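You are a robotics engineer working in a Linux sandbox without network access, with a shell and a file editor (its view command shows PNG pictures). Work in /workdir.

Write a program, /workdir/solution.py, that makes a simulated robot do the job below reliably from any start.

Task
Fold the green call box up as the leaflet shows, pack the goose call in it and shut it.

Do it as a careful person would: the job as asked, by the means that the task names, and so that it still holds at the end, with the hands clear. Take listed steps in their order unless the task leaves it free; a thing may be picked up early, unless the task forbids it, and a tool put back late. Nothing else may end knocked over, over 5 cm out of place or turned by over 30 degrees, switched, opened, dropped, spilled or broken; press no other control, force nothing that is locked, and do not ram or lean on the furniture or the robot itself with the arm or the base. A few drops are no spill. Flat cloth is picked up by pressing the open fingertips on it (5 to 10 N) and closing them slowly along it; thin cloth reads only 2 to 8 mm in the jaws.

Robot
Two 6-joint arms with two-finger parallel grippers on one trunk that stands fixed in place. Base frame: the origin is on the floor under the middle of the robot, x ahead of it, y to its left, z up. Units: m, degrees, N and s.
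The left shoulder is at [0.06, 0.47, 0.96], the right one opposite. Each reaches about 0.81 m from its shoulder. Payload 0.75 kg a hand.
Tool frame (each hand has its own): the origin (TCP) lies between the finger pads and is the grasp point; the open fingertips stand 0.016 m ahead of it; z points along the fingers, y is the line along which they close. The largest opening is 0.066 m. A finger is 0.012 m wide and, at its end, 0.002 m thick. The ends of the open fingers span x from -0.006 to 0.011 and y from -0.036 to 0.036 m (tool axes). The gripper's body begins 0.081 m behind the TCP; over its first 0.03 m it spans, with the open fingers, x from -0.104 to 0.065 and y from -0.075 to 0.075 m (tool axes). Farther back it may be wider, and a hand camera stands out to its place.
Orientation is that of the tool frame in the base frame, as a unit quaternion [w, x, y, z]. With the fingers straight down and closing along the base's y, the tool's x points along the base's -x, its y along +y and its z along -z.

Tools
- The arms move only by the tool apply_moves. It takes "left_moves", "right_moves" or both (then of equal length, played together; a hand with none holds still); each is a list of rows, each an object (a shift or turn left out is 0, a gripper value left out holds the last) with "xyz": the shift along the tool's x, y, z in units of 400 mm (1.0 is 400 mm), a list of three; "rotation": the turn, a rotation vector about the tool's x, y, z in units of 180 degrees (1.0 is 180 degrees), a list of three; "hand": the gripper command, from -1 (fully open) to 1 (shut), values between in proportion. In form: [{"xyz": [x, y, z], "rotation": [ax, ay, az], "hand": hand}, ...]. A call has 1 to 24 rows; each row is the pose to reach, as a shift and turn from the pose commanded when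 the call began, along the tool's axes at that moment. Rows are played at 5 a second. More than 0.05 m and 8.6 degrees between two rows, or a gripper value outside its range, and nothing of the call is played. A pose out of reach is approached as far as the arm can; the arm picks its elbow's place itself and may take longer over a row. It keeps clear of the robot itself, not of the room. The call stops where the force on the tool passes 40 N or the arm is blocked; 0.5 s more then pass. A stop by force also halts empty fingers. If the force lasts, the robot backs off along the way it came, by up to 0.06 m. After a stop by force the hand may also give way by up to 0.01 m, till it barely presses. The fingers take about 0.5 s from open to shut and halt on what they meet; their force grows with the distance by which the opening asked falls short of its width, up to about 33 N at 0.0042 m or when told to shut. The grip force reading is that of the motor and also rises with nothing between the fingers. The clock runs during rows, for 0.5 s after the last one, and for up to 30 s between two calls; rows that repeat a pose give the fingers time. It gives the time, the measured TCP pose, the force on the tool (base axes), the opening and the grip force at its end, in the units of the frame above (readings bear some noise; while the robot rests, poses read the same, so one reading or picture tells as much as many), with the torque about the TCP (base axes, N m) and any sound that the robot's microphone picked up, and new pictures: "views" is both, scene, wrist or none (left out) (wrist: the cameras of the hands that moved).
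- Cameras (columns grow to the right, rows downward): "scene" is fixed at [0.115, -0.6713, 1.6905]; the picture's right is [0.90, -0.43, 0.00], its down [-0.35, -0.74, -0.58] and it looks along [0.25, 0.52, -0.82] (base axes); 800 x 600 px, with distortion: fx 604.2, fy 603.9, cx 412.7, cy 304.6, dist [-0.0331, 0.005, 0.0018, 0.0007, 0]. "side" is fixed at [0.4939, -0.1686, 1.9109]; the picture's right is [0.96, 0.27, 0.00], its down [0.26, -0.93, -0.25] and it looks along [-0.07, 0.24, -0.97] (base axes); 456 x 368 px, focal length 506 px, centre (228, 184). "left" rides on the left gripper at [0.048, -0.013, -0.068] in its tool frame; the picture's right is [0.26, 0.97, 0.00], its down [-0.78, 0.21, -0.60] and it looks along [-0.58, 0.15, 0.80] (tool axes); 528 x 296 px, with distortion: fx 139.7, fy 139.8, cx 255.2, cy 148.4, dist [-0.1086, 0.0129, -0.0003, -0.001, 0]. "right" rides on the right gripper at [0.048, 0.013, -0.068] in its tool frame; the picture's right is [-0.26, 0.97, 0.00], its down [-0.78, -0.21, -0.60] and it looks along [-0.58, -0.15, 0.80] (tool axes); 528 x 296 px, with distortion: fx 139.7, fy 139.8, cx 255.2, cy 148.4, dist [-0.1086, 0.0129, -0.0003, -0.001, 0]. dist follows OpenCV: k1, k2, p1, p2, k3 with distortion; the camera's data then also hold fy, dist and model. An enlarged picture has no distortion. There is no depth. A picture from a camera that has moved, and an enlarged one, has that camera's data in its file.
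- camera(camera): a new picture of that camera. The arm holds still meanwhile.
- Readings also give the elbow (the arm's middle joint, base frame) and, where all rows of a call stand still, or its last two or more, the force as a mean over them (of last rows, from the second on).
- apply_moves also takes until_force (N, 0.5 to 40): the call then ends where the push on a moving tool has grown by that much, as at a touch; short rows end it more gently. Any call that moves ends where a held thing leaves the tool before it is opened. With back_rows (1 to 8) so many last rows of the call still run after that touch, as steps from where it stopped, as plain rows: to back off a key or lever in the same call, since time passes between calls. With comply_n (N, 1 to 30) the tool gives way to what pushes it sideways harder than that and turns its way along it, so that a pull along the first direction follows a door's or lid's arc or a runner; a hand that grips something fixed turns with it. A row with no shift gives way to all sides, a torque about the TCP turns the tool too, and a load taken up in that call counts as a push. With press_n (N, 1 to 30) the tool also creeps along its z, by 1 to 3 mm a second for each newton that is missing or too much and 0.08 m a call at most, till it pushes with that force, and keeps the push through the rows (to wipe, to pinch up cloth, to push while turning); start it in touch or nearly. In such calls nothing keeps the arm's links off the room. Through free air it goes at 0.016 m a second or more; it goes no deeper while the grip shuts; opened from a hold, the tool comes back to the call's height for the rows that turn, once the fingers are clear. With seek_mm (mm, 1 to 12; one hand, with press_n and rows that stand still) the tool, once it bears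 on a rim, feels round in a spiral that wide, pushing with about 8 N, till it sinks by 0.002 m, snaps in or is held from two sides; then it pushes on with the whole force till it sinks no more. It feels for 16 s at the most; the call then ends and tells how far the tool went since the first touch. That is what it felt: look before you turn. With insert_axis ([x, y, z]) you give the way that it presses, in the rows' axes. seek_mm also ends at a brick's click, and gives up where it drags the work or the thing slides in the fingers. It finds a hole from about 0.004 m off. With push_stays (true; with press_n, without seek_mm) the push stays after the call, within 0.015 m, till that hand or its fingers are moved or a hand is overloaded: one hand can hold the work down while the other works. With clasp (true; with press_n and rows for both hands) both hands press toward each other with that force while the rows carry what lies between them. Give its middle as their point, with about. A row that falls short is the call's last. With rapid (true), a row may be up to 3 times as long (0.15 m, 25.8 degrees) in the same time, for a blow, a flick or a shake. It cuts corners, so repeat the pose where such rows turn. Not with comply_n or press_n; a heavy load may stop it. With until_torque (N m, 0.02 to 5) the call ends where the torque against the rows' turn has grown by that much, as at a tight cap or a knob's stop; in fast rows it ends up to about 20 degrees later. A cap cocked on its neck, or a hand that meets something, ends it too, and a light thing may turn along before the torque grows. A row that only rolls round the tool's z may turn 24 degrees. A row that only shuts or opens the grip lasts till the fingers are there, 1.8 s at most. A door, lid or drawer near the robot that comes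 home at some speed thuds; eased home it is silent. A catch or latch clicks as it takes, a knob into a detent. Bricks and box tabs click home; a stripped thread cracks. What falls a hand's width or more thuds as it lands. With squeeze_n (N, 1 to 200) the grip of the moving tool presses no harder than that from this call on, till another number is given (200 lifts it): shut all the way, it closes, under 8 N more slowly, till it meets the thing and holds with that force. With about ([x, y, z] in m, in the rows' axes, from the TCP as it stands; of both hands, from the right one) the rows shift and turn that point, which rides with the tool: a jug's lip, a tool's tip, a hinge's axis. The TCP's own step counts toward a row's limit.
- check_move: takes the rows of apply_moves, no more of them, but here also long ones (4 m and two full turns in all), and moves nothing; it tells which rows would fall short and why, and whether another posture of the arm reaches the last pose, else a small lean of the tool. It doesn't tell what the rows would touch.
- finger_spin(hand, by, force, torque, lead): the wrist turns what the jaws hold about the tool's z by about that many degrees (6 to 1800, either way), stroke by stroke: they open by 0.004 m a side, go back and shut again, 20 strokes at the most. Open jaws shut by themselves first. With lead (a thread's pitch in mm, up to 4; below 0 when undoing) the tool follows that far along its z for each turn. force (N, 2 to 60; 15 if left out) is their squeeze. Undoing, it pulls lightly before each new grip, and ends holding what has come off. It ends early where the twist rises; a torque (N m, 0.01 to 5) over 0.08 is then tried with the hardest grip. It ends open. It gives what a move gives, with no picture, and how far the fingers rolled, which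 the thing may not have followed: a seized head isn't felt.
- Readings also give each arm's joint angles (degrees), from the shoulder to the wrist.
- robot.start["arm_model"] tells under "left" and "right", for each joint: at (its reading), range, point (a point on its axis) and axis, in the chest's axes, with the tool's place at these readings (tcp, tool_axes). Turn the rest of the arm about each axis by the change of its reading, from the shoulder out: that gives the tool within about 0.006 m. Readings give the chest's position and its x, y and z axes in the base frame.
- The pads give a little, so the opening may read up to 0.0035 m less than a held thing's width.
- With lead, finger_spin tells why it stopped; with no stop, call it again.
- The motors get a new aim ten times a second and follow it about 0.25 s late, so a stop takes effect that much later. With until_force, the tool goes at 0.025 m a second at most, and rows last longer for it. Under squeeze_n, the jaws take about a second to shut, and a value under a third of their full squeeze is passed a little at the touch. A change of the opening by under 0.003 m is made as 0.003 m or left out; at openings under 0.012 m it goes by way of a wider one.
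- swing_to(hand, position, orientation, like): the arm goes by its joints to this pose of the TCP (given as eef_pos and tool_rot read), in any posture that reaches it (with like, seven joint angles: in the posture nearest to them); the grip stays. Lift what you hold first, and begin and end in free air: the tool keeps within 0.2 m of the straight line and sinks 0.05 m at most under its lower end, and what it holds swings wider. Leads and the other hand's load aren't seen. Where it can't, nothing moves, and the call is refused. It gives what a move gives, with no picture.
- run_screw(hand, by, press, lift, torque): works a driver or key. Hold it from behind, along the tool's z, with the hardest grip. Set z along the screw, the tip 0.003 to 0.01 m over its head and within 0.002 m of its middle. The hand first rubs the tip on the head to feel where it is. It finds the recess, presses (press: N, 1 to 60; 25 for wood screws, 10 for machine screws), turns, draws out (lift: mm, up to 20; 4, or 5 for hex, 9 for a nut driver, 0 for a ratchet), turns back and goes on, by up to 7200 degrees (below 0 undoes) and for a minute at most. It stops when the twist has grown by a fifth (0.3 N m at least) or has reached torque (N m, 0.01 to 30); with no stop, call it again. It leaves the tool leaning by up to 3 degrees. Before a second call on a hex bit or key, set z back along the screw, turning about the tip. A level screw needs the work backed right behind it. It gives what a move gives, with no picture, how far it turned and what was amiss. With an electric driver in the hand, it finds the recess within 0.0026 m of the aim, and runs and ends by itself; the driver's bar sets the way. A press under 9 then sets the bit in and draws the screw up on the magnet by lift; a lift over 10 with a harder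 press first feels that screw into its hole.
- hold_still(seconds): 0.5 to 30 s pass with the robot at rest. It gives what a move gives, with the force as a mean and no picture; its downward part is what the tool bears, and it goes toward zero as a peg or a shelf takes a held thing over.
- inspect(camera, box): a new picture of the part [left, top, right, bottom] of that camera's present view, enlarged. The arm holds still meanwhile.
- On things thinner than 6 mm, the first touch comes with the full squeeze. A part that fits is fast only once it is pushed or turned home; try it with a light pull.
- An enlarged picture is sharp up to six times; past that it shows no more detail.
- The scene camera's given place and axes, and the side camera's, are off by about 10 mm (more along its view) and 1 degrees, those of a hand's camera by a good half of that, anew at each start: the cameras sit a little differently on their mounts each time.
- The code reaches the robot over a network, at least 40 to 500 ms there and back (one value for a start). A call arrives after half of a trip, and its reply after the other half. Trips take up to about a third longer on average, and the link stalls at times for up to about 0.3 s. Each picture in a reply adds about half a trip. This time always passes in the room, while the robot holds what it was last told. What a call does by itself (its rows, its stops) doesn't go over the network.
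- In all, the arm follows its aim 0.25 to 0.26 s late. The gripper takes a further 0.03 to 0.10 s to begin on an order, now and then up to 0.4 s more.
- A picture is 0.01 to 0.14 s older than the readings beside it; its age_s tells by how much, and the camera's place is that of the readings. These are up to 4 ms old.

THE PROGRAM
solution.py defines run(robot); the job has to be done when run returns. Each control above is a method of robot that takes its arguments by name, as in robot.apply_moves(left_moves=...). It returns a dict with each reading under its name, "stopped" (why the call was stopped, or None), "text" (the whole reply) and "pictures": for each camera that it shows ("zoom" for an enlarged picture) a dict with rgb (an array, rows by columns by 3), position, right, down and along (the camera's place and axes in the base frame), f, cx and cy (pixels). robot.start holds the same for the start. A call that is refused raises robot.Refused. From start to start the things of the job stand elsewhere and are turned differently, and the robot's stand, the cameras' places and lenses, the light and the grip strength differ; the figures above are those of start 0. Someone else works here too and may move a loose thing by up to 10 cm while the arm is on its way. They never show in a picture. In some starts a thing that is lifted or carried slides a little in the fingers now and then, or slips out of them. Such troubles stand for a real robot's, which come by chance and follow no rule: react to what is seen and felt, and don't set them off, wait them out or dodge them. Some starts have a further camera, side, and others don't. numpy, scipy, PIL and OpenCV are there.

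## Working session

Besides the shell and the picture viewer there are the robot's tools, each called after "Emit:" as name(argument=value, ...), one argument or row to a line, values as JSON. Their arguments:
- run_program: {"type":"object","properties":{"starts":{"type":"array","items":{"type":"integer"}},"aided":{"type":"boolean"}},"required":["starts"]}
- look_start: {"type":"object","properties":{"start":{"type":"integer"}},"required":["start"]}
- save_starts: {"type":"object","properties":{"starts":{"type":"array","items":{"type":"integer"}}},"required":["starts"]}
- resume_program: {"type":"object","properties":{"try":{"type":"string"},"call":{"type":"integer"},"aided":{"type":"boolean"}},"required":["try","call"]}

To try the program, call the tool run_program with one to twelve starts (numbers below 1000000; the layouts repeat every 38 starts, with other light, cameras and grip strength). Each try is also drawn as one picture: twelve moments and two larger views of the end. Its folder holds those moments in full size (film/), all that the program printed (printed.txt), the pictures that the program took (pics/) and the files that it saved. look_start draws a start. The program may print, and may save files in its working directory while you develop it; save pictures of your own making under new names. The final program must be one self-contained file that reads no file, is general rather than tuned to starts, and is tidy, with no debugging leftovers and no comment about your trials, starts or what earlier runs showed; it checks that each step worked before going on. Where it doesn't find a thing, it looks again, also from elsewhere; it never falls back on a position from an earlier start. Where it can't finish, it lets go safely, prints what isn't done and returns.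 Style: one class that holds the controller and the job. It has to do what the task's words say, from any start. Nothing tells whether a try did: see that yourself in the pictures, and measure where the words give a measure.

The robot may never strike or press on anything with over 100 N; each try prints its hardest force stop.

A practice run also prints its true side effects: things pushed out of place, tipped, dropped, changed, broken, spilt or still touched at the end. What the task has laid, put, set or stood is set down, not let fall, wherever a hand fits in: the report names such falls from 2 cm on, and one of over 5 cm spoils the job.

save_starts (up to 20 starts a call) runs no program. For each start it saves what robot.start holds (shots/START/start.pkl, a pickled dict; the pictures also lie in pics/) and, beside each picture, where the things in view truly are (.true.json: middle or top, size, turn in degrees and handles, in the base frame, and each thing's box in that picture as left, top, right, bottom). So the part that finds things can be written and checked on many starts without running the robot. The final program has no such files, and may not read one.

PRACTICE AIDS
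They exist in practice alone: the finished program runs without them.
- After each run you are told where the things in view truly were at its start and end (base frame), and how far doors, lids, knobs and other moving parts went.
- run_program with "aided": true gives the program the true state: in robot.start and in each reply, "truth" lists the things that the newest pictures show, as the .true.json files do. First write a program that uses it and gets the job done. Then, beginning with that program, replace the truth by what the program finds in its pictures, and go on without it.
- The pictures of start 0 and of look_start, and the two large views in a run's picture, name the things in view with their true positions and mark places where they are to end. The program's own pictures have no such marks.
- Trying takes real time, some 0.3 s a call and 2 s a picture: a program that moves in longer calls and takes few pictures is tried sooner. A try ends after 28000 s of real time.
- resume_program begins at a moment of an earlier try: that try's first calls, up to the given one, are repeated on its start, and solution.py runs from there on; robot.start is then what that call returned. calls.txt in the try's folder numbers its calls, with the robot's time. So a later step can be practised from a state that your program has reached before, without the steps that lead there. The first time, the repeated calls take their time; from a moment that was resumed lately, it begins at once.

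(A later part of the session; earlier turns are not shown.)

```bash
cd /workdir; bash dev/sum.sh 085 | grep -v "^  \(faced\|ears\)" | cut -c1-230
```

```text
runs/085_start100
  cal 42 box=(340,93,741,1) call=(525,-116,756,21)
  room 45  places [0 0 0] [580 -265 756] [60, -203]
  parked 55 call=(580,-271,756,90)
  loose 102 box=(336,61,742,92) F=20 Lid=14
  walls 127 box=(339,57,741,92) F=89 Lid=-2 Lfe=-13 Rfe=-13 B=90 Lbe=-19 Rbe=-19 bears 2.5 look1.05{'front':(107,89)}
  sideL 204 box=(398,-3,741,-11) F=90 Lo=90 Lfe=89 B=89 Lbe=89 Li=85 Lt=94 #196click tab t85 i94
  sideR 226 box=(398,3,741,12) Ro=90 Rfe=90 Rbe=90 Rt=94 Ri=85 #218click tab t84 i96
  wingL 245 box=(356,18,741,0) Lw=95 look0.81
  wings 264 box=(357,19,741,0) Rw=97 look0.78
  flap 279 box=(355,20,741,1) Lid=-47 T=64
  packed 296 box=(353,19,741,1) call=(360,11,759,91)
  shut 322 box=(355,18,741,1) call=(361,10,759,91) Lid=92 T=88 look0.81{'lid':(128,92)}
  END 
runs/085_start101
  cal 42 box=(295,186,741,-19) call=(404,-226,756,-167)
  room 46  places [0 0 0] [580 -265 756] [60, -203]
  parked 56 call=(580,-278,756,-90)
  loose 138 box=(337,49,742,94) F=26 Lid=9 look0.88
  walls 164 box=(339,42,741,94) F=89 Lid=-2 T=10 B=88 Rfe=-14 Lfe=-14 Lbe=-13 Rbe=-13 bears 3.8 look0.98{'front':(110,89),'flap':(0,10)}
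  sideL 245 box=(402,-4,741,-11) F=90 B=88 Lfe=90 Lbe=90 Li=85 Lo=90 Lt=94 #236click tab t83 i96 look0.91{'flap':(0,11)}
  sideR 268 box=(402,2,741,11) Ro=90 Rfe=90 Rbe=89 Rt=94 Ri=85 #259click tab t85 i94 look0.89{'flap':(0,11)}
  wingL 288 box=(359,14,741,0) Lw=96 look0.70{'flap':(0,10)}
  wings 308 box=(357,17,741,1) Rw=97 look0.67{'flap':(0,10)}
  flap 324 box=(359,19,741,1) Lid=-46 T=64
  packed 342 box=(356,19,741,1) call=(359,11,759,-88) look0.86
  failedshut 369 box=(354,18,741,2) call=(357,11,759,-87) Lid=52 T=52 INJECT look0.79{'flap':(88,52),'leftwing':(12,96),'rightwing':(16,96)} FAILED-shut
  failedshut 397 box=(363,19,741,-3) call=(365,12,759,-91) T=45 #383stop look0.75{'flap':(88,45),'leftwing':(13,96),'rightwing':(23,96)} FAILED-shut
  failedshut 421 box=(372,20,741,-7) call=(373,12,759,-95) look0.74{'flap':(88,45),'leftwing':(14,96),'rightwing':(22,96)} FAILED-shut
  END 
runs/085_start102
  cal 42 box=(296,186,741,21) call=(349,-154,756,-178)
  room 46  places [0 0 0] [580 -265 756] [-3, 181]
  parked 58 call=(579,-279,756,-91)
  loose 111 box=(341,48,742,92) F=21 Lid=12
  walls 137 box=(344,41,741,93) F=89 Lid=-2 T=10 Lfe=-15 Rfe=-15 B=89 Lbe=-17 Rbe=-17 bears 3.5 look0.93{'front':(107,89),'flap':(0,10)}
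  sideL 218 box=(399,-9,741,-12) F=90 Lfe=90 B=88 Lbe=90 Li=85 Lo=90 Lt=94 #209click tab t82 i97 look0.95{'flap':(0,10)}
  sideR 241 box=(399,-2,741,11) Rfe=90 Rbe=90 Ro=90 Rt=94 Ri=85 #232click tab t84 i96 look0.91{'flap':(0,10)}
  wingL 261 box=(359,13,741,-1) Lw=97 look0.74
  wings 285 box=(357,15,741,0) Rw=96 look0.87
  flap 301 box=(356,17,741,0) Lid=-48 T=64
  END call=(656,-259,756,-91) WITHDRAW
Not done: pack the call, shut the lid (the goose call is out of reach).
runs/085_start103
  cal 42 box=(355,160,741,11) call=(666,-172,756,-178)
  room 46  places [23 23 0] [540 -175 756] [45, 219]
  parked 48 
  loose 102 box=(359,71,742,93) F=20 Lid=9
  walls 128 box=(363,66,741,93) F=89 Lid=-2 T=8 B=89 Lfe=-16 Rfe=-16 Rbe=-18 Lbe=-18 bears 3.3 look1.00{'front':(101,89)}
  sideL 209 box=(422,17,741,-11) F=90 B=89 Lfe=90 Lbe=90 Li=85 Lo=90 Lt=94 #200click tab t84 i95
  sideR 232 box=(422,23,741,10) Ro=90 Rfe=90 Rbe=90 Ri=85 Rt=94 #223click tab t83 i96
  wingL 252 box=(382,37,741,-1) Lw=95 look0.77
  wings 272 box=(381,39,741,-1) Rw=96 look0.77
  flap 288 box=(380,39,741,0) Lid=-47 T=64
  END call=(540,-188,756,-91) WITHDRAW
Not done: pack the call, shut the lid (the goose call is not to be seen).
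runs/085_start104
  cal 42 box=(337,190,741,34) call=(369,-172,756,-25)
  room 46  places [0 0 0] [580 -265 756] [60, -203]
  parked 63 call=(571,-269,756,-91)
  loose 142 box=(343,61,742,90) F=22 Lid=14 #98stop
  walls 168 box=(347,56,741,91) F=89 Lid=-2 Lfe=-14 Rfe=-14 B=88 Lbe=-15 Rbe=-15 bears 2.1 look0.87
  sideL 249 box=(395,-10,741,-12) F=90 Lo=90 Lfe=89 B=89 Lbe=89 Li=84 Lt=95 #240click tab t86 i93
  sideR 272 box=(394,-3,741,10) Ro=90 Rfe=90 Rbe=90 Ri=85 Rt=94 #263click tab t83 i96
  wingL 292 box=(354,12,741,-1) Lw=95 look0.70
  wings 312 box=(352,13,741,-1) Rw=97 look0.69
  flap 328 box=(353,15,741,0) Lid=-48 T=66 look0.88
  packed 346 box=(350,14,741,-1) call=(353,10,759,-90)
  shut 373 box=(351,12,741,-1) call=(354,8,759,-90) Lid=92 T=88 look0.76
  END 
runs/085_start105
  cal 42 box=(322,83,741,-28) call=(374,-213,756,178)
  room 46  places [0 0 0] [580 -265 756] [60, -203]
  parked 56 call=(581,-258,756,90)
  loose 117 box=(335,48,742,95) F=21 Lid=13
  walls 143 box=(339,42,741,95) Lbe=-13 F=89 Lid=-2 T=10 Lfe=-13 Rfe=-13 B=87 Rbe=-13 bears 2.4 look0.92{'front':(105,89),'flap':(0,10)}
  sideL 228 box=(397,-5,741,-11) Lbe=90 F=90 Lfe=89 B=88 Lo=90 Li=85 Lt=94 #219click tab t83 i97 look0.95{'flap':(0,10)}
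  sideR 251 box=(400,3,741,12) Rt=94 Ro=90 Rfe=90 Rbe=90 Ri=86 #242click tab t83 i96 look0.84{'lid':(9,-2),'flap':(0,10)}
  wingL 275 box=(355,18,741,0) Lw=97 look0.88
  wings 299 box=(356,19,741,1) Rw=95 look0.88
  flap 315 box=(354,20,741,1) Lid=-47 T=64 look0.84
  packed 333 box=(352,19,741,1) call=(353,9,759,92) look0.86
  failedshut 360 box=(351,19,741,1) Lid=52 T=52 INJECT look0.75{'flap':(91,52),'leftwing':(106,96),'rightwing':(107,95)} FAILED-shut
  failedshut 388 box=(357,16,741,-2) call=(358,6,759,89) #374stop look0.78{'flap':(90,49),'leftwing':(122,96),'rightwing':(106,94)} FAILED-shut
  failedshut 412 box=(365,18,741,-6) call=(366,8,759,85) look0.77{'flap':(88,49),'leftwing':(138,96),'rightwing':(108,94)} FAILED-shut
  END 
runs/085_start106
  cal 42 box=(371,125,741,-37) call=(576,-109,756,174)
  room 46  places [0 0 0] [580 -265 756] [60, -203]
  parked 56 call=(576,-272,756,-90)
  loose 124 box=(340,65,742,91) F=20 Lid=14 look0.87 #91stop
  walls 150 box=(343,61,741,91) F=89 Lid=-2 Lfe=-15 Rfe=-15 Rbe=-13 B=87 Lbe=-13 bears 3.5
  sideL 231 box=(393,-7,742,-12) F=90 Lo=90 Lfe=90 B=88 Lbe=89 Li=84 Lt=95 #222click tab t83 i96
  sideR 254 box=(396,3,741,11) Rt=94 Ro=90 Rfe=90 Rbe=90 Ri=85 #245click tab t85 i94
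  wingL 274 box=(355,17,741,-1) Lw=95 look0.77
  wings 294 box=(354,20,741,0) Rw=97 look0.75
  flap 310 box=(352,19,741,1) Lid=-46 T=64
  packed 335 box=(350,18,741,0) call=(349,15,759,-90)
  shut 362 box=(351,18,741,0) call=(350,15,759,-91) Lid=92 T=88 Li=88 look0.78{'lid':(127,92)}
  END 
runs/085_start107
  cal 42 box=(324,154,741,9) call=(556,-100,756,-138)
  room 46  places [0 0 0] [580 -265 756] [0, 220]
  parked 64 call=(580,-268,756,-92)
  loose 194 box=(347,53,742,96) F=21 Lid=14
  walls 223 box=(350,49,741,97) F=88 Lid=-2 Lfe=-12 Rfe=-12 Rbe=-21 B=90 Lbe=-21 bears 2.6 #203stop look0.98{'front':(120,88)}
  sideL 304 box=(395,-1,741,-11) Lo=90 F=90 Lfe=90 B=89 Lbe=90 Li=85 Lt=94 #295click tab t85 i94
  sideR 327 box=(396,4,741,12) Ro=90 Rfe=90 Rbe=90 Rt=94 Ri=85 #318click tab t84 i95 look0.89
  wingL 347 box=(353,15,741,0) Lw=89 look0.78
  wings 367 box=(352,20,741,1) Rw=97 look0.76
  flap 383 box=(351,21,741,1) Lid=-47 T=65
  packed 401 box=(347,20,741,0) call=(349,11,759,-90) look0.87
  shut 428 box=(349,19,741,0) call=(350,10,759,-90) Lid=92 T=88 look0.77{'lid':(112,92)}
  END 
runs/085_start108
  cal 42 box=(313,112,741,-38) call=(404,-190,756,104)
  room 46  places [0 0 0] [580 -265 756] [-3, 181]
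  parked 56 call=(577,-273,756,90)
  loose 109 box=(333,63,742,89) F=19 Lid=13
  walls 135 box=(336,60,741,89) F=88 Lid=-2 Lfe=-10 Rfe=-10 Lbe=-19 Rbe=-19 B=90 bears 1.8
  sideL 216 box=(397,-2,741,-11) F=90 Lo=90 Lfe=90 Lbe=90 B=88 Li=86 Lt=94 #207click tab t83 i96
  sideR 239 box=(397,2,741,11) Rt=94 Ro=90 Rfe=90 Rbe=90 Ri=85 #230click tab t82 i97
  wingL 259 box=(357,19,741,0) Lw=95 look0.75
  wings 279 box=(356,20,741,0) Rw=96 look0.73
  flap 295 box=(355,22,741,1) Lid=-47 T=65
  packed 313 box=(352,20,741,1) call=(355,8,759,91)
  failedshut 340 box=(349,19,741,2) call=(353,7,759,93) Lid=52 T=53 INJECT look0.90{'flap':(90,53),'leftwing':(12,95),'rightwing':(16,96)} FAILED-shut
  failedshut 364 box=(357,19,741,-2) call=(360,7,759,88) look0.91{'flap':(86,51),'leftwing':(13,95),'rightwing':(12,96)} FAILED-shut
  failedshut 388 box=(366,17,741,-7) call=(368,4,759,84) look0.88{'flap':(86,50),'leftwing':(13,95),'rightwing':(13,96)} FAILED-shut
  END 
runs/085_start109
  cal 42 box=(280,81,741,30) call=(325,-167,756,109)
  room 46  places [0 0 0] [580 -265 756] [60, -203]
  parked 58 call=(581,-273,756,91)
  loose 126 box=(340,51,741,94) F=21 Lid=14 #93stop
  walls 152 box=(342,45,741,94) F=89 Lid=-2 T=10 Lfe=-14 Rfe=-14 B=88 Lbe=-13 Rbe=-13 bears 2.4 look0.92{'flap':(0,10)}
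  sideL 233 box=(399,-3,741,-11) F=90 Lo=90 Lfe=90 B=88 Lbe=90 Li=85 Lt=94 #224click tab t84 i95 look0.97{'lid':(8,-2),'flap':(0,10)}
  sideR 256 box=(399,4,741,12) Ro=90 Rfe=90 Rbe=90 Rt=94 Ri=85 #247click tab t83 i96 look1.00{'lid':(6,-4),'flap':(0,11)}
  wingL 276 box=(358,18,741,0) Lw=96 look0.74{'flap':(0,10)}
  wings 296 box=(358,19,741,0) Rw=98 look0.73
  flap 312 box=(358,23,741,1) Lid=-46 T=61
  packed 330 box=(357,23,741,1) call=(362,13,759,91)
  shut 357 box=(362,22,741,-2) call=(367,13,759,88) Lid=92 T=88 look0.87
  END 
runs/085_start98
  cal 42 box=(331,133,741,4) call=(328,-204,756,64)
  room 46  places [0 0 0] [580 -265 756] [0, 215]
  parked 58 call=(580,-280,756,90)
  loose 110 box=(342,57,742,90) F=20 Lid=13
  walls 136 box=(345,52,741,90) F=89 Lid=-2 Lfe=-14 Rfe=-14 B=87 Lbe=-12 Rbe=-12 bears 3.1 look1.00{'front':(123,89)}
  sideL 217 box=(402,-6,741,-11) F=89 Lfe=90 B=88 Lbe=89 Lo=90 Li=85 Lt=94 #208click tab t82 i98
  sideR 240 box=(405,-2,741,12) Rfe=90 Rbe=90 Ro=90 Ri=85 Rt=94 #231click tab t82 i97
  wingL 260 box=(364,12,741,-1) Lw=96 look0.75
  wings 280 box=(362,14,741,0) Rw=97 look0.73
  flap 296 box=(362,15,741,0) Lid=-48 T=65
  packed 314 box=(361,14,741,0) call=(366,10,759,91)
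  failedshut 341 box=(359,14,741,1) call=(364,9,759,92) Lid=52 T=53 INJECT look0.79{'flap':(90,53),'leftwing':(116,96),'rightwing':(28,96)} FAILED-shut
  failedshut 365 box=(367,10,741,-5) call=(371,6,759,87) look0.76{'flap':(85,50),'leftwing':(134,96),'rightwing':(21,96)} FAILED-shut
  failedshut 389 box=(374,8,741,-9) call=(379,3,759,83) Li=89 Lt=90 look0.76{'flap':(88,50),'leftwing':(142,96),'rightwing':(22,96)} FAILED-shut
  END 
runs/085_start99
  cal 42 box=(291,-22,741,-3) call=(361,-369,756,69)
  room 46  places [0 0 0] [580 -265 756] [60, -203]
  parked 56 call=(577,-272,756,91)
  loose 109 box=(338,59,742,91) F=20 Lid=13
  walls 135 box=(341,54,741,91) F=89 Lid=-2 Lfe=-13 Rfe=-13 B=90 Lbe=-20 Rbe=-20 bears 3.9
  sideL 216 box=(395,-5,741,-11) F=90 Lfe=89 Lo=90 B=89 Lbe=89 Li=85 Lt=94 #207click tab t84 i96
  sideR 239 box=(397,1,741,12) Rt=94 Rfe=90 Rbe=90 Ro=90 Ri=85 #230click tab t84 i95
  wingL 259 box=(355,17,741,0) Lw=96 look0.79
  wings 279 box=(354,19,741,1) Rw=96 look0.76
  flap 295 box=(353,19,741,1) Lid=-47 T=65
  packed 313 box=(351,19,741,1) call=(356,7,759,91)
  shut 340 box=(352,18,741,1) call=(357,6,759,90) Lid=92 T=88 look0.81
  END 
```

```bash
cd /workdir && wc -l src/*.py && cat src/g_lid.py
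```

```text
  167 src/a_head.py
  113 src/b_card.py
  247 src/b_eyes.py
  200 src/c_ctl.py
   90 src/d_look.py
  192 src/e_fold.py
  175 src/f_sides.py
  264 src/g_lid.py
   55 src/h_job.py
 1503 total

    # ---------------------------------------------------------------- the call and the lid

    def find_call(self, near=None):
        """The call's centre and heading: looked for close by if its place is about known, else over the whole table."""
        gazes = [((430, -220), 0, 12, -10, 270), ((430, -80), 0, 25, -15, 270), ((480, -200), 90, 0, -25, 300),
                 ((380, 60), 0, 40, 0, 270), ((380, -330), 0, -10, -10, 270)]
        for gaze in ([] if near is None else [(near, 0, 15, -15, 190)]) + gazes:
            pose = self.gaze('right', *gaze)
            if inverse('right', pose.p, pose.R) is not None:
                self.travel(right=pose)
                misfit, *call = min(calls_in(self.view('right')), default=[99], key=lambda found: found[0])
                if misfit < 22:
                    return call
        raise Trouble('the goose call is not to be seen')

    def over_call(self, centre, heading, lean, height, gap):
        """The right hand astride the call, leaning along it."""
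        R = rz(heading) @ ry(lean) @ DOWN
        return Pose(centre + [0, 0, 5 + height] - 2.5 * R[:, 0], R, float(gap), np.zeros(3))

    def hover(self, centre, heading, lean):
        """The right hand above the call, where its camera sees all of it."""
        pose = self.over_call(centre, heading, lean, 90, OPEN)
        return pose._replace(p=pose.p + 25 * pose.R[:, 0] * [1, 1, 0])

    def in_reach(self, *grasp):
        poses = self.hover(*grasp), self.over_call(*grasp, 0, 0), self.over_call(*grasp, 90, 0)
        return all(stretch('right', pose) < 590 for pose in poses)

    def grasp_for(self, *places):
        """How to turn and lean the hand so that it can hold the call at each of these centres and headings."""
        def cost(turn, lean):
            grasps = [(centre, heading + turn, lean) for centre, heading in places]
            if not all(self.in_reach(*grasp) for grasp in grasps):
                return np.inf
            rolls = np.array([inverse('right', *self.over_call(*grasp, 0, 0)[:2])[5] for grasp in grasps])
            return 10 * abs(lean) + np.abs(rolls).max() if np.ptp(rolls) < 190 and np.abs(rolls).max() < 165 else np.inf

        best = min(((turn, lean) for turn in (0, 180) for lean in range(-40, 41, 8)), key=lambda grasp: cost(*grasp))
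        return best if cost(*best) < np.inf else None

    def take_call(self, centre, heading, lean):
        """Check from just above that the call still lies there, and grip it; its place if that worked."""
        for _ in range(3):
            self.travel(right=self.hover(centre, heading, lean))
            found = [call for misfit, *call in calls_in(self.view('right')) if misfit < 30]
            seen, seen_heading = min(found, default=(np.zeros(3), 0), key=lambda call: np.linalg.norm(call[0] - centre))
            moved, turned = np.linalg.norm(seen - centre), wrap(seen_heading - heading, 180)
            if moved > 40 or abs(turned) > 20:
                return None
            centre, heading = seen, heading + turned
            if moved < 12:
                break
        self.move(step=15, right=[self.over_call(centre, heading, lean, *stage) for stage in
                                  ((50, OPEN), (0, OPEN), (0, OPEN), (0, 0), (0, 0))])
        return (centre, heading) if 22 < self.gap('right') < 38 else None

    def release_call(self):
        route = [self.shifted('right', (0, 0, w), OPEN) for w in (1, 1, 90)]
        self.move(step=20, right=route)

    def carry(self, route, step=30):
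        """Take the call along a route; False if it has slipped out of the fingers."""
        with suppress(Snag):
            self.move(step=step, again='force', right=route)
        return self.gap('right') > 22

    def lay_call(self, centre, heading):
        """Carry the call low over the table to its waiting place; gives where to look for it next."""
        place = self.place['call']
        for turn in sorted(wrap(np.array([90, -90]) - heading), key=abs):
            grasp = self.grasp_for((centre, heading), (place, heading + turn))
            if grasp:
                break
        else:
            raise Trouble('the goose call is out of reach')
        heading, lean = heading + grasp[0], grasp[1]
        held = self.take_call(centre, heading, lean)
        if held:
            middle = np.r_[min(500, (centre[0] + place[0]) / 2), (centre[1:] + place[1:]) / 2]
            route = [(*held, 14), (middle, heading + turn / 2, 14), (place, heading + turn, 14)]
            if self.carry([self.over_call(p, a, lean, w, 0) for p, a, w in route]):
                self.carry([self.over_call(place, heading + turn, lean, 0, 0)] * 2, step=5)
            centre = self.pose('right').p
        self.release_call()
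        return centre

    def park_call(self):
        """Lay the call aside, where neither the card nor the hands will come."""
        centre = None
        for _ in range(7):
            centre, heading = self.find_call(centre)
            if centre[0] - 66 * abs(cosd(heading)) > 545 or np.linalg.norm(centre - self.place['call']) < 25:
                return
            centre = self.lay_call(centre, heading)
        raise Trouble('the goose call does not stay in the hand')

    def put_call_in(self, centre, heading):
        """Carry the call low to the side of the box, then over its wall, and lay it on the base."""
        def held(u, height, gap=0, v=0):
            return self.tip('right', (u, v, 19 + height), aim(-90, 0, -10), gap, depth=12)

        beside = self.origin + rz(self.yaw) @ [-40, -205, 16]
        if self.in_box_frame(centre)[1] < -170:
            route = [self.over_call(centre, heading, 0, 14, 0), self.over_call(beside, self.yaw + 90, 0, 14, 0)]
        else:
            route = [self.over_call(p, a, 0, 90, 0) for p, a in ((centre, heading), (beside, self.yaw + 90))]
        if not (self.carry(route) and self.carry([held(-40, 88, v=195), held(-35, 88), held(-10, 50), held(2, 18)])
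                and self.carry([held(2, 2)] * 2, step=4)):
            centre = self.pose('right').p
            self.move(step=20, right=[self.shifted('right', (-20, 0, 70), 0)])
            return centre
        self.move(step=20, right=[held(2, 2, 40), held(2, 2, 40), held(-7, 50, 40), held(-40, 110, 40)])
        return self.origin

    def replace_box(self):
        """Slide the box back to where its lid is worked on, if it has been shifted and the lid leaves room for that."""
        shifted = self.off_place('lid') > 20 or abs(wrap(self.yaw)) > 8
        if shifted and self.box['lid'] < -15:
            self.hold_front('left', self.place['lid'], 0, v=15)
            self.let_go('left')
            self.look(lid=15, flap=15)

    def pack_call(self):
        centre = self.place['call']
        for _ in range(8):
            self.replace_box()
            self.travel(left=aside('left'))
            centre, heading = self.find_call(centre)
            if (np.abs(self.in_box_frame(centre)[:2]) < (40, 70)).all():
                self.travel(right=self.tip('right', (-70, 200, 160), aim(0, 20, -20), OPEN))
                return
            heading = 80 + wrap(heading - 80, 180)
            if not self.in_reach(centre, heading, 0):
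                centre = self.lay_call(centre, heading)
                continue
            held = self.take_call(centre, heading, 0)
            if held:
                centre = self.put_call_in(*held)
                self.look(lid=15, flap=15)
            else:
                self.release_call()
        raise Trouble('the goose call does not stay in the hand')

    def turn_wing(self, hand, lid):
        """Pinch a wing from above and turn it in. If it were pushed, the soft lid would give way instead."""
        def astride(angle, gap=0, length=64):
            R = ry(-lid) @ rz(angle) @ aim(-90, 10)
            return self.tip(hand, on_lid(lid, length, 30 * sind(angle), 86.9 + 30 * cosd(angle)), R, gap)

        first = max(0, self.box[hand + ' wing'])
        self.travel(**{hand: astride(first, OPEN, 120)})
        self.move(step=15, **{hand: [astride(first, gap) for gap in (OPEN, 0, 0)]})
        if self.gap(hand) < 1:
            raise Snag('the fingers missed the wing')
        self.move(**{hand: [astride(angle) for angle in np.linspace(first, 108, 8)[1:]]})
        self.move(**{hand: [astride(angle) for angle in (108, 92, 76, 60)]})
        self.move(step=15, **{hand: [astride(60, 24), astride(60, 24), astride(60, 24, 100)]})
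        self.move(**{hand: [self.shifted(hand, (0, 70, 10))]})

    def squeeze_wing(self, hand, lid):
        """From the side, push the wing on round and squeeze it onto the lid: it then springs back to square."""
        def finger(angle, gap, clear=1.5, force=0):
            inside, out = 32 * sind(angle) - clear * cosd(angle), 32 * cosd(angle) + clear * sind(angle)
            return self.tip(hand, on_lid(lid, 50, inside, 86.9 + out), aim(-90, 68, -lid), gap, -1, (0, -force, 0))

        self.travel(**{hand: finger(85, 44, 85)})
        self.move(step=15, **{hand: [finger(80, 44, 35), finger(80, 42, 2, 3)]})
        for stages in (((100, 39, 2, 4), (115, 35, 2, 3)), ((130, 29, 1.5, 2), (147, 21), (165, 12))):
            self.move(step=10, **{hand: [finger(*stage) for stage in stages]})
        self.wait(6)
        self.move(step=15, **{hand: [finger(140, 38, 3), finger(110, 46, 3), finger(85, 46, 6), finger(85, 46, 85)]})

    def fold_wing(self, hand):
        self.known.pop(hand + ' wing', None)
        lid = self.box['lid'] if abs(self.box['lid']) > 15 else -2
        self.hold_front(OTHER[hand], self.place['lid'], 0, v=15)
        if self.box[hand + ' wing'] < 45:
            self.turn_wing(hand, lid)
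        self.squeeze_wing(hand, lid)
        self.box[hand + ' wing'] = 96
        self.let_go(OTHER[hand])

    def wing_folded(self, hand):
        self.look(**{'lid': 15, hand + ' wing': 90})
        return self.box[hand + ' wing'] > 77

    def fold_flap(self):
        """Pinch the tuck flap and bend it well past square. The lid is bent back by it, which makes room for packing."""
        def astride(lid, flap, gap=0, share=0, radius=28):
            place = on_lid(lid, LID, 0, 34) + radius * along(BACK, 90 + lid + flap)[0]
            force = share * (moment(-lid) + moment(flap)) / LID
            return self.tip('left', place, aim(-90, 15, -lid - flap), gap, push=-force * along(BACK, 90 + lid)[1])

        self.known.pop('flap', None)
        self.hold_front('right', self.place['lid'], 0, v=15)
        lid, flap = self.box['lid'], self.box['flap']
        self.travel(left=astride(lid, flap + 15, OPEN, radius=90))
        self.move(step=20, left=[astride(lid, flap + 8, OPEN, radius=60)] + [astride(lid, flap, gap) for gap in (OPEN, 0, 0)])
        if self.gap('left') < 1:
            raise Snag('the fingers missed the flap')
        for stages in (((-20, 20), (-40, 45), (-60, 72)), ((-76, 95), (-86, 112), (-86, 121), (-86, 121))):
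            self.move(step=12, left=[astride(lid, max(angle, flap), 0, 1) for lid, angle in stages])
        self.move(step=12, left=[astride(-72, 100, 0, 0.5), astride(-58, 80, 0, 0.2), astride(-46, 67)])
        self.box.update(lid=-46, flap=67)
        self.move(left=[astride(-46, 67, gap) for gap in (0, 44, 44)])
        self.move(step=15, left=[astride(-46, 67, 44, radius=85)])
        self.travel(left=aside('left'))
        self.let_go('right')

    def flap_folded(self):
        self.look(lid=45, flap=65)
        return self.box['flap'] > 45 and self.box['lid'] < -10

    def lift_brace(self):
        """Take the right hand off the side wall. Lying flat, a fingertip may catch in the card, so it rears up first."""
        on_wall_top = partial(self.laid_across, 'right', 10, 94)
        self.move(right=[on_wall_top(66, lean=73)])
        for lean in (28, 18):
            self.move(step=4, right=[on_wall_top(68, lean=lean), on_wall_top(78, lean=lean)])
            if self.pose('right').p[2] > self.goal['right'].p[2] - 5:
                break
        self.move(right=[self.shifted('right', (0, 60, 40))])

    def shut_lid(self):
        """Draw the lid down by its flap, squeeze the two together, lead the flap in and press the lid home."""
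        def on_top(lid, flap, back, gap, force=0):
            return self.tip('left', on_flap(lid, flap, 36) + [0, 10, 0], aim(-90, max(12, 18 - lid / 5), back), gap, -1, (0, 0, -force))

        def tent(lid, flap, down_lid):
            span = on_lid(lid, LID - down_lid, -1.5) - on_flap(lid, flap, 36)
            return on_top(lid, flap, -np.degrees(np.arctan2(span[2], span[0])), np.linalg.norm(span), 3)

        def press(lid, back, gap, force):
            return self.tip('left', on_lid(lid, 66, -1.5, 10), aim(-90, 12, back), gap, 1, (0, 0, -force))

        def brace(v, w, force=0):
            return self.laid_across('right', 10, v, w, force, 73)

        self.replace_box()
        lid = min(self.box['lid'], 90)
        route = [on_top(-35, 66, 0, OPEN, 1), on_top(-17, 68, 5, 56, 2), on_top(0, 72, 12, 50, 3)] if lid < 0 else []
        if lid < 68:
            start = on_top(lid - 10, 60, 0, OPEN)
            route += [tent(max(lid, angle), flap, down_lid) for angle, flap, down_lid in
                      ((15, 80, 16), (30, 92, 25), (42, 108, 30), (52, 116, 30), (60, 116, 31), (68, 112, 32))]
            route += [press(69, -22, 52, 4), press(75, -10, OPEN, 6)]
        else:
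            start = press(lid - 15, -10, OPEN, 0)
        self.travel(left=start._replace(p=start.p + rz(self.yaw) @ [10, 30, 50]), right=brace(130, 90))
        self.move(step=20, left=[start], right=[brace(94, 75)])
        self.move(step=3, right=[brace(94, 66, 12)])
        self.steer('left', route + [press(84, -6, OPEN, 8), press(93, -3, OPEN, 11)])
        self.box.update(lid=91, flap=88)
        self.lift_brace()
        self.wait(8)
        self.move(step=10, left=[self.shifted('left', (0, 0, 10)), self.shifted('left', (0, 0, 60))])
        self.travel(**{h: aside(h) for h in HANDS})
        self.wait(20)

    def lid_shut(self):
        self.look(lid=60, **dict.fromkeys(WINGS, 90))
        return self.box['lid'] > 82 and min(map(self.box.get, WINGS)) > 50
```

```bash
cd /workdir && cat src/h_job.py src/b_eyes.py
```

```text
    # ---------------------------------------------------------------- the job

    def steps(self):
        """What is to be done, in the leaflet's order: each step's name, its work and the check of that work."""
        return [('find the blank', self.calibrate, lambda: self.calibrated),
                ('find room on the table', self.choose_places, None),
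                ('lay the call aside', self.park_call, None),
                ('fold the front and back walls', self.fold_walls, self.walls_stand),
                ('turn the box', self.turn_box, self.box_placed),
                *(('fold the %s ears' % h, partial(self.fold_ears, h), partial(self.ears_in, h)) for h in HANDS),
                *(('lock the %s side' % h, partial(self.lock_side, h), partial(self.side_locked, h)) for h in HANDS),
                *(('fold the %s wing' % h, partial(self.fold_wing, h), partial(self.wing_folded, h)) for h in HANDS),
                ('fold the flap', self.fold_flap, self.flap_folded),
                ('pack the call', self.pack_call, None),
                ('shut the lid', self.shut_lid, self.lid_shut)]

    def withdraw(self):
        """Ease the fingers, draw each hand back the way it points and take it aside."""
        for hand in HANDS:
            with suppress(Trouble, self.robot.Refused):
                self.take_over(hand)
                p, R, _, push = self.goal[hand]
                gap = min(OPEN, self.gap(hand) + 16)
                route = [Pose(p - back * R[:, 2] + [0, 0, up], R, gap, push) for back, up in ((0, 0), (0, 0), (70, 5), (80, 50))]
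                self.move(step=15, squeeze_n=FULL_GRIP, **{hand: route})
        for hand in HANDS:
            with suppress(Trouble, self.robot.Refused):
                self.travel(**{hand: aside(hand)})
                self.take_over(hand)

    def attempt(self, work, check):
        """Do a step once. A step with no check of its own has seen to that when it ends without a snag."""
        try:
            work()
            return not check or check()
        except Snag:
            self.withdraw()
            return bool(check) and check()

    def run(self):
        todo = self.steps()
        try:
            while todo:
                if not any(self.attempt(*todo[0][1:]) for _ in range(3)):
                    raise Trouble('three attempts did not do it')
                todo.pop(0)
            print('The box is folded, packed and shut.')
        except (Trouble, self.robot.Refused) as trouble:
            print('Not done: %s (%s).' % (', '.join(step[0] for step in todo), trouble))
            self.withdraw()


def run(robot):
    BoxPacker(robot).run()


# A picture: the camera's place, axes and lens, and how green, light and orange each pixel is beside the table.
View = namedtuple('View', 'p R lens green light orange')


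def view_of(picture):
    rgb = cv2.GaussianBlur(np.asarray(picture['rgb'], np.float32), (0, 0), 0.6)
    least = rgb.min(axis=2)
    r, g, b = np.moveaxis(rgb / np.median(rgb[least >= np.percentile(least, 85)], axis=0), 2, 0)
    dist = picture.get('dist')
    lens = (picture['f'], picture.get('fy', picture['f']), picture['cx'] - 0.5, picture['cy'] - 0.5,
            *(np.zeros(5) if dist is None else dist))
    orange = np.minimum((r - b) / (r + 0.1) - 0.24, (r - g) / (r + 0.1) - 0.03)
    return View(1000 * np.array(picture['position']), np.column_stack([picture[k] for k in ('right', 'down', 'along')]),
                lens, g - 0.7 * r - 0.3 * b, (r + g + b) / 3, orange)


def project(view, points):
    """The pixels of points; those outside the lens's field land far off the picture."""
    fx, fy, cx, cy, k1, k2, p1, p2, k3 = view.lens
    x, y, z = np.moveaxis((points - view.p) @ view.R, -1, 0)
    z = np.maximum(z, np.hypot(x, y) / 4 + 1e-6)
    x, y = x / z, y / z
    r = x * x + y * y
    grow = 1 + r * (k1 + r * (k2 + r * k3)) if k2 > 0 else 1 + np.minimum(r, 1) * (k1 + np.minimum(r, 1) * k2)
    return np.stack([fx * (x * grow + 2 * p1 * x * y + p2 * (r + 2 * x * x)) + cx,
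                     fy * (y * grow + p1 * (r + 2 * y * y) + 2 * p2 * x * y) + cy], -1)


def outward(view, points, directions):
    """The pixels of points on an outline, and the outline's normals there."""
    pixels = project(view, points)
    way = project(view, points + directions) - pixels
    return pixels, way[:, ::-1] * [1, -1] / (np.linalg.norm(way, axis=1)[:, None] + 1e-9)


def sample(image, pixels, outside=0.0):
    return map_coordinates(image, [pixels[..., 1], pixels[..., 0]], order=1, cval=outside)


def evidence(view):
    """1 where a pixel shows card, -1 where it shows what lies behind, 0 where the dark robot may hide either."""
    return np.where(view.green > 0.1, 1, np.where(view.light > 0.45, -1, 0)).astype(np.float32)


def seen_side(view, points, normals):
    return points + 1.5 * normals * np.sign(((view.p - points) * normals).sum(axis=1))[:, None]


def silhouette(shape, pixels):
    mask = np.zeros(shape, np.uint8)
    for panel in range(len(RIMS)):
        cv2.fillPoly(mask, [np.round(16 * pixels[OWNER == panel]).astype(np.int32)], 1, shift=4)
    return mask


def search(views, box, span, turn):
    """The place and yaw, up to `span` and `turn` from those given, at which the box covers the most green."""
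    place, steps = placement(box)[0], np.arange(-span - 300, span + 301, 5.0)
    grid = place + np.stack(np.meshgrid(steps, steps, 0), -1)[:, :, 0]
    maps = [sample(evidence(view), project(view, grid)) for view in views]

    def match(yaw):
        points, score = folded({**box, 'yaw': yaw})[0], 0
        for view, seen in zip(views, maps):
            shadow = view.p + (points - view.p) * (view.p[2] - place[2]) / np.maximum(view.p[2] - points[:, 2:], 20)
            score += cv2.matchTemplate(seen, np.float32(silhouette((121, 121), (shadow - place)[:, :2] / 5 + 60)), cv2.TM_CCORR)
        _, best, _, at = cv2.minMaxLoc(score)
        return best, *(place[:2] + 5 * np.array(at) - span), wrap(yaw)

    _, x, y, yaw = max(map(match, box['yaw'] + np.arange(-turn, turn + 1, 4)))
    return {**box, 'x': x, 'y': y, 'yaw': yaw}


def overlap(views, maps, box):
    """How well the box's silhouette covers the green and keeps off the rest, as an area at the box (mm2)."""
    points, _, normals = folded(box)
    return sum(m[silhouette(m.shape, project(view, seen_side(view, points, normals))) > 0].sum()
               * (np.linalg.norm(placement(box)[0] - view.p) / view.lens[0])**2 for view, m in zip(views, maps))


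def settle(views, box, loose):
    """Vary the loose values one by one, each by up to its allowance, for the best overlap.

    No crease is tried past square, where its panel would vanish in the silhouette of the others.
    """
    maps = [evidence(view) for view in views]
    for share in (1, 0.3):
        for name, allowance in loose.items():
            most = max(box[name], 90) if name in PANELS else np.inf
            trials = [{**box, name: min(box[name] + share * allowance * t, most)} for t in np.linspace(-1, 1, 9)]
            scores = [overlap(views, maps, trial) for trial in trials] - 150 * np.abs(np.linspace(-1, 1, 9))
            box = trials[np.argmax(scores)]
    return box


def edges(view, box, reach):
    """Where the card's outline shows against something light, within `reach` pixels of where it is expected.

    Gives the rim points' numbers, the pixels found and the outline's normals there, and how many were looked for.
    """
    points, directions, normals = folded(box)
    points = seen_side(view, points, normals)
    pixels, out = outward(view, points, directions)
    mask = silhouette(view.green.shape, pixels).astype(np.float32)
    before, after = (sample(mask, pixels[:, None] + s * np.array([2, 3.5, 5])[:, None] * out[:, None], 0.5).mean(axis=1)
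                     for s in (-1, 1))
    chosen = np.flatnonzero((np.abs(before - after) > 0.9) & (RIM[:, 6] == 0))
    out, offsets = (out * np.sign(before - after)[:, None])[chosen], np.arange(-reach - 4, reach + 4.1, 0.5)
    lines = pixels[chosen, None] + offsets[:, None] * out[:, None]
    found, hidden = [], 0
    for i, n, green, light in zip(chosen, out, sample(view.green, lines, np.nan), sample(view.light, lines)):
        middle = len(offsets) // 2
        hidden += not (green[middle + 6] > 0.1 or light[middle + 6] > 0.45)
        fall = np.nan_to_num(green[5:-11] - green[11:-5]) * (light[14:-2] > 0.45) * (1 - 0.3 * np.abs(offsets[8:-8]) / reach)
        j = fall.argmax() + 8
        high, low = green[j - 8:j - 4].mean(), green[j + 5:j + 9].mean()
        if fall.max() > 0.06 and high - low > 0.09 and low < 0.08:
            share = np.clip((green[j - 5:j + 6] - low) / (high - low), -0.2, 1.2)
            found.append([i, *(pixels[i] + (offsets[j - 5] - 0.25 + 0.5 * share.sum()) * n), *n])
    found = np.array(found).reshape(-1, 5)
    return found[:, 0].astype(int), found[:, 1:3], found[:, 3:], len(chosen) - hidden


def fit(views, box, loose, reaches=(10, 6, 3, 2)):
    """Fit the loose values to the card's outline in all views; gives the state and the share of outline that agrees."""
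    names, allowance = list(loose), np.array(list(loose.values()), float)
    x = np.zeros(len(names))

    def state(x):
        return {**box, **{name: box[name] + change for name, change in zip(names, x * allowance)}}

    def misses(x):
        points, _, normals = folded(state(x))
        return np.concatenate([((project(view, seen_side(view, points[i], normals[i])) - pixels) * out).sum(axis=1)
                               for view, (i, pixels, out, _) in zip(views, found)])

    for reach in reaches:
        found = [edges(view, state(x), reach) for view in views]
        miss = misses(x)
        slope = np.column_stack([(misses(x + 0.001 * e) - miss) / 0.001 for e in np.eye(len(x))])
        step = np.zeros(len(x))
        for _ in range(8):
            weight = 1 / ((reach / 3)**2 + (miss + slope @ step)**2) / 3
            sureness = slope.T @ (weight[:, None] * slope) + np.eye(len(x))
            step = -np.linalg.solve(sureness, slope.T @ (weight * miss) + x)
        x = x + step
    agreed = (np.abs(misses(x)) < 1.5).sum() / max(30, sum(f[3] for f in found))
    return state(x), agreed


def calls_in(view):
    """Every orange patch of the call's size in a view, as its misfit, centre and heading."""
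    grid = np.stack(np.meshgrid(np.arange(120, 820, 2.0), np.arange(-620, 520, 2.0), TABLE + 16), -1)[:, :, 0]
    pixels, disc = project(view, grid), cv2.getStructuringElement(cv2.MORPH_ELLIPSE, (7, 7))
    light = sample(view.light, pixels)
    mask = cv2.morphologyEx(np.uint8((sample(view.orange, pixels) > 0) & (light > 0.13)), cv2.MORPH_CLOSE, disc)
    clear = (light > 0.3) | (sample(view.green, pixels) > 0.06)
    found = []
    for contour in cv2.findContours(mask, cv2.RETR_EXTERNAL, cv2.CHAIN_APPROX_SIMPLE)[0]:
        if not 400 < cv2.contourArea(contour) < 2500:
            continue
        patch = cv2.drawContours(np.zeros_like(mask), [contour], 0, 1, -1)
        points = grid[patch > 0]
        axes = np.linalg.eigh(np.cov(points[:, :2].T))[1]
        low, high = np.percentile(points[:, :2] @ axes, (0.5, 99.5), axis=0)
        centre = np.r_[axes @ (low + high) / 2, TABLE + 16]
        slant = np.abs((view.p - centre)[:2] @ axes) / (view.p - centre)[2]
        misfit = np.abs(high - low - [32 * np.hypot(1, slant[0]), 128 + 22 * slant[1]]).sum()
        around = cv2.dilate(patch, disc, iterations=2) > cv2.dilate(patch, disc)
        found.append((misfit + 60 * (1 - clear[around].mean()) + 5 * slant.sum(), centre,
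                      np.degrees(np.arctan2(axes[1, 1], axes[0, 1]))))
    return found


def table_edge(views):
    """The inward normal and the offset of the line that best parts the brown floor from the table in front of the robot."""
    grid = np.stack(np.meshgrid(np.arange(200, 650, 5.0), np.arange(-350, 351, 5.0), TABLE), -1).reshape(-1, 3)
    pixels = [project(view, grid) for view in views]
    brown = sum((sample(view.light, at) > 0.25) * np.sign(sample(view.orange, at) + 0.12) for view, at in zip(views, pixels))

    def split(angle):
        depth = grid @ rz(angle)[:, 0]
        order = np.argsort(depth)
        gain = np.cumsum(brown[order])
        return gain.max(), angle, depth[order[gain.argmax()]]

    _, angle, offset = max(map(split, range(-60, 61, 3)))
    return rz(angle)[:, 0], offset


def mounted(camera, mount, joints):
    """The place and axes of a camera: a hand's camera rides on the tool."""
    tcp, tool = forward(camera, joints) if camera in HANDS else (np.zeros(3), np.eye(3))
    return tcp + tool @ mount[0], tool @ mount[1]


def on_fingers(views, mount):
    """The mount of a hand's camera, shifted so that the open fingers show where they do in all its views."""
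    points, directions = np.moveaxis(np.array(
        [(start + t * np.array(way), -s * sense * np.array(way)) for s in (1, -1) for start, way, sense, steps in (
            ((-1.5, 33 * s, 16), (-0.338, 0.089 * s, -1), 1, range(3, 28, 2)),
            ((8.2, 35.1 * s, 16), (0.203, 0.428 * s, -1), -1, range(3, 28, 2)),
            ((0, 33 * s, 16), (1, 0, 0), -1, range(1, 6))) for t in steps]), 1, 0)
    view, light = views[0]._replace(p=mount[0], R=mount[1]), np.percentile([v.light for v in views], 80, axis=0)
    shifts = np.stack(np.meshgrid(*[np.arange(-30, 31, 2.0)] * 3), -1).reshape(-1, 3)
    pixels, out = project(view, points - shifts[:, None]), outward(view, points, directions)[1]
    contrast = sum(s * sample(np.clip(light, 0.3, 0.6), pixels + 3 * s * out, 0.45) for s in (1, -1))
    view = view._replace(p=view.p + shifts[contrast.sum(axis=1).argmax()])
    for reach in (5, 3, 2):
        pixels, out = outward(view, points, directions)
        lines = pixels[:, None] + np.arange(-reach, reach + 0.1, 0.25)[:, None] * out[:, None]
        rise = sample(light, lines + out[:, None]) - sample(light, lines - out[:, None])
        found = lines[np.arange(len(lines)), rise.argmax(axis=1)]
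        view = view._replace(p=least_squares(lambda p: ((project(view._replace(p=p), points) - found) * out).sum(axis=1),
                                             view.p, loss='soft_l1', f_scale=0.5).x)
    return view.p, view.R


def adjust(box, shots, offset, mount):
    """The blank's place, the joints' offsets and the cameras' mounts that best explain all shots of the blank.

    A hand's camera may only swivel about the fingertips. Also gives by how many pixels the worst shot is still off.
    """
    def moved(camera, d):
        (p, R), tips = mount[camera], np.array([2.5, 0, 16])
        if camera in HANDS:
            return tips + turn_by(0.4 * d[3:]) @ (p - tips) + 0.15 * d[:3], turn_by(0.4 * d[3:]) @ R
        return p + 12 * d[:3], turn_by(d[3:]) @ R

    def unpack(x):
        return ({**box, 'x': box['x'] + 50 * x[0], 'y': box['y'] + 50 * x[1], 'yaw': box['yaw'] + 10 * x[2]},
                {h: offset[h] + 4 * d for h, d in zip(HANDS, x[3:15].reshape(2, 6))},
                {camera: moved(camera, d) for camera, d in zip(mount, x[15:].reshape(-1, 6))})

    def misses(x):
        blank, offsets, mounts = unpack(x)
        points, _, normals = folded(blank)
        for camera, q, view, (i, pixels, out, _) in shots:
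            p, R = mounted(camera, mounts[camera], q + offsets[camera] if camera in HANDS else None)
            view = view._replace(p=p, R=R)
            yield ((project(view, seen_side(view, points[i], normals[i])) - pixels) * out).sum(axis=1)

    x = least_squares(lambda x: np.concatenate([*(m / 2 for m in misses(x)), x]), np.zeros(15 + 6 * len(mount)),
                      loss='soft_l1', ftol=1e-5).x
    return *unpack(x), max(np.median(np.abs(m)) for m in misses(x))
```

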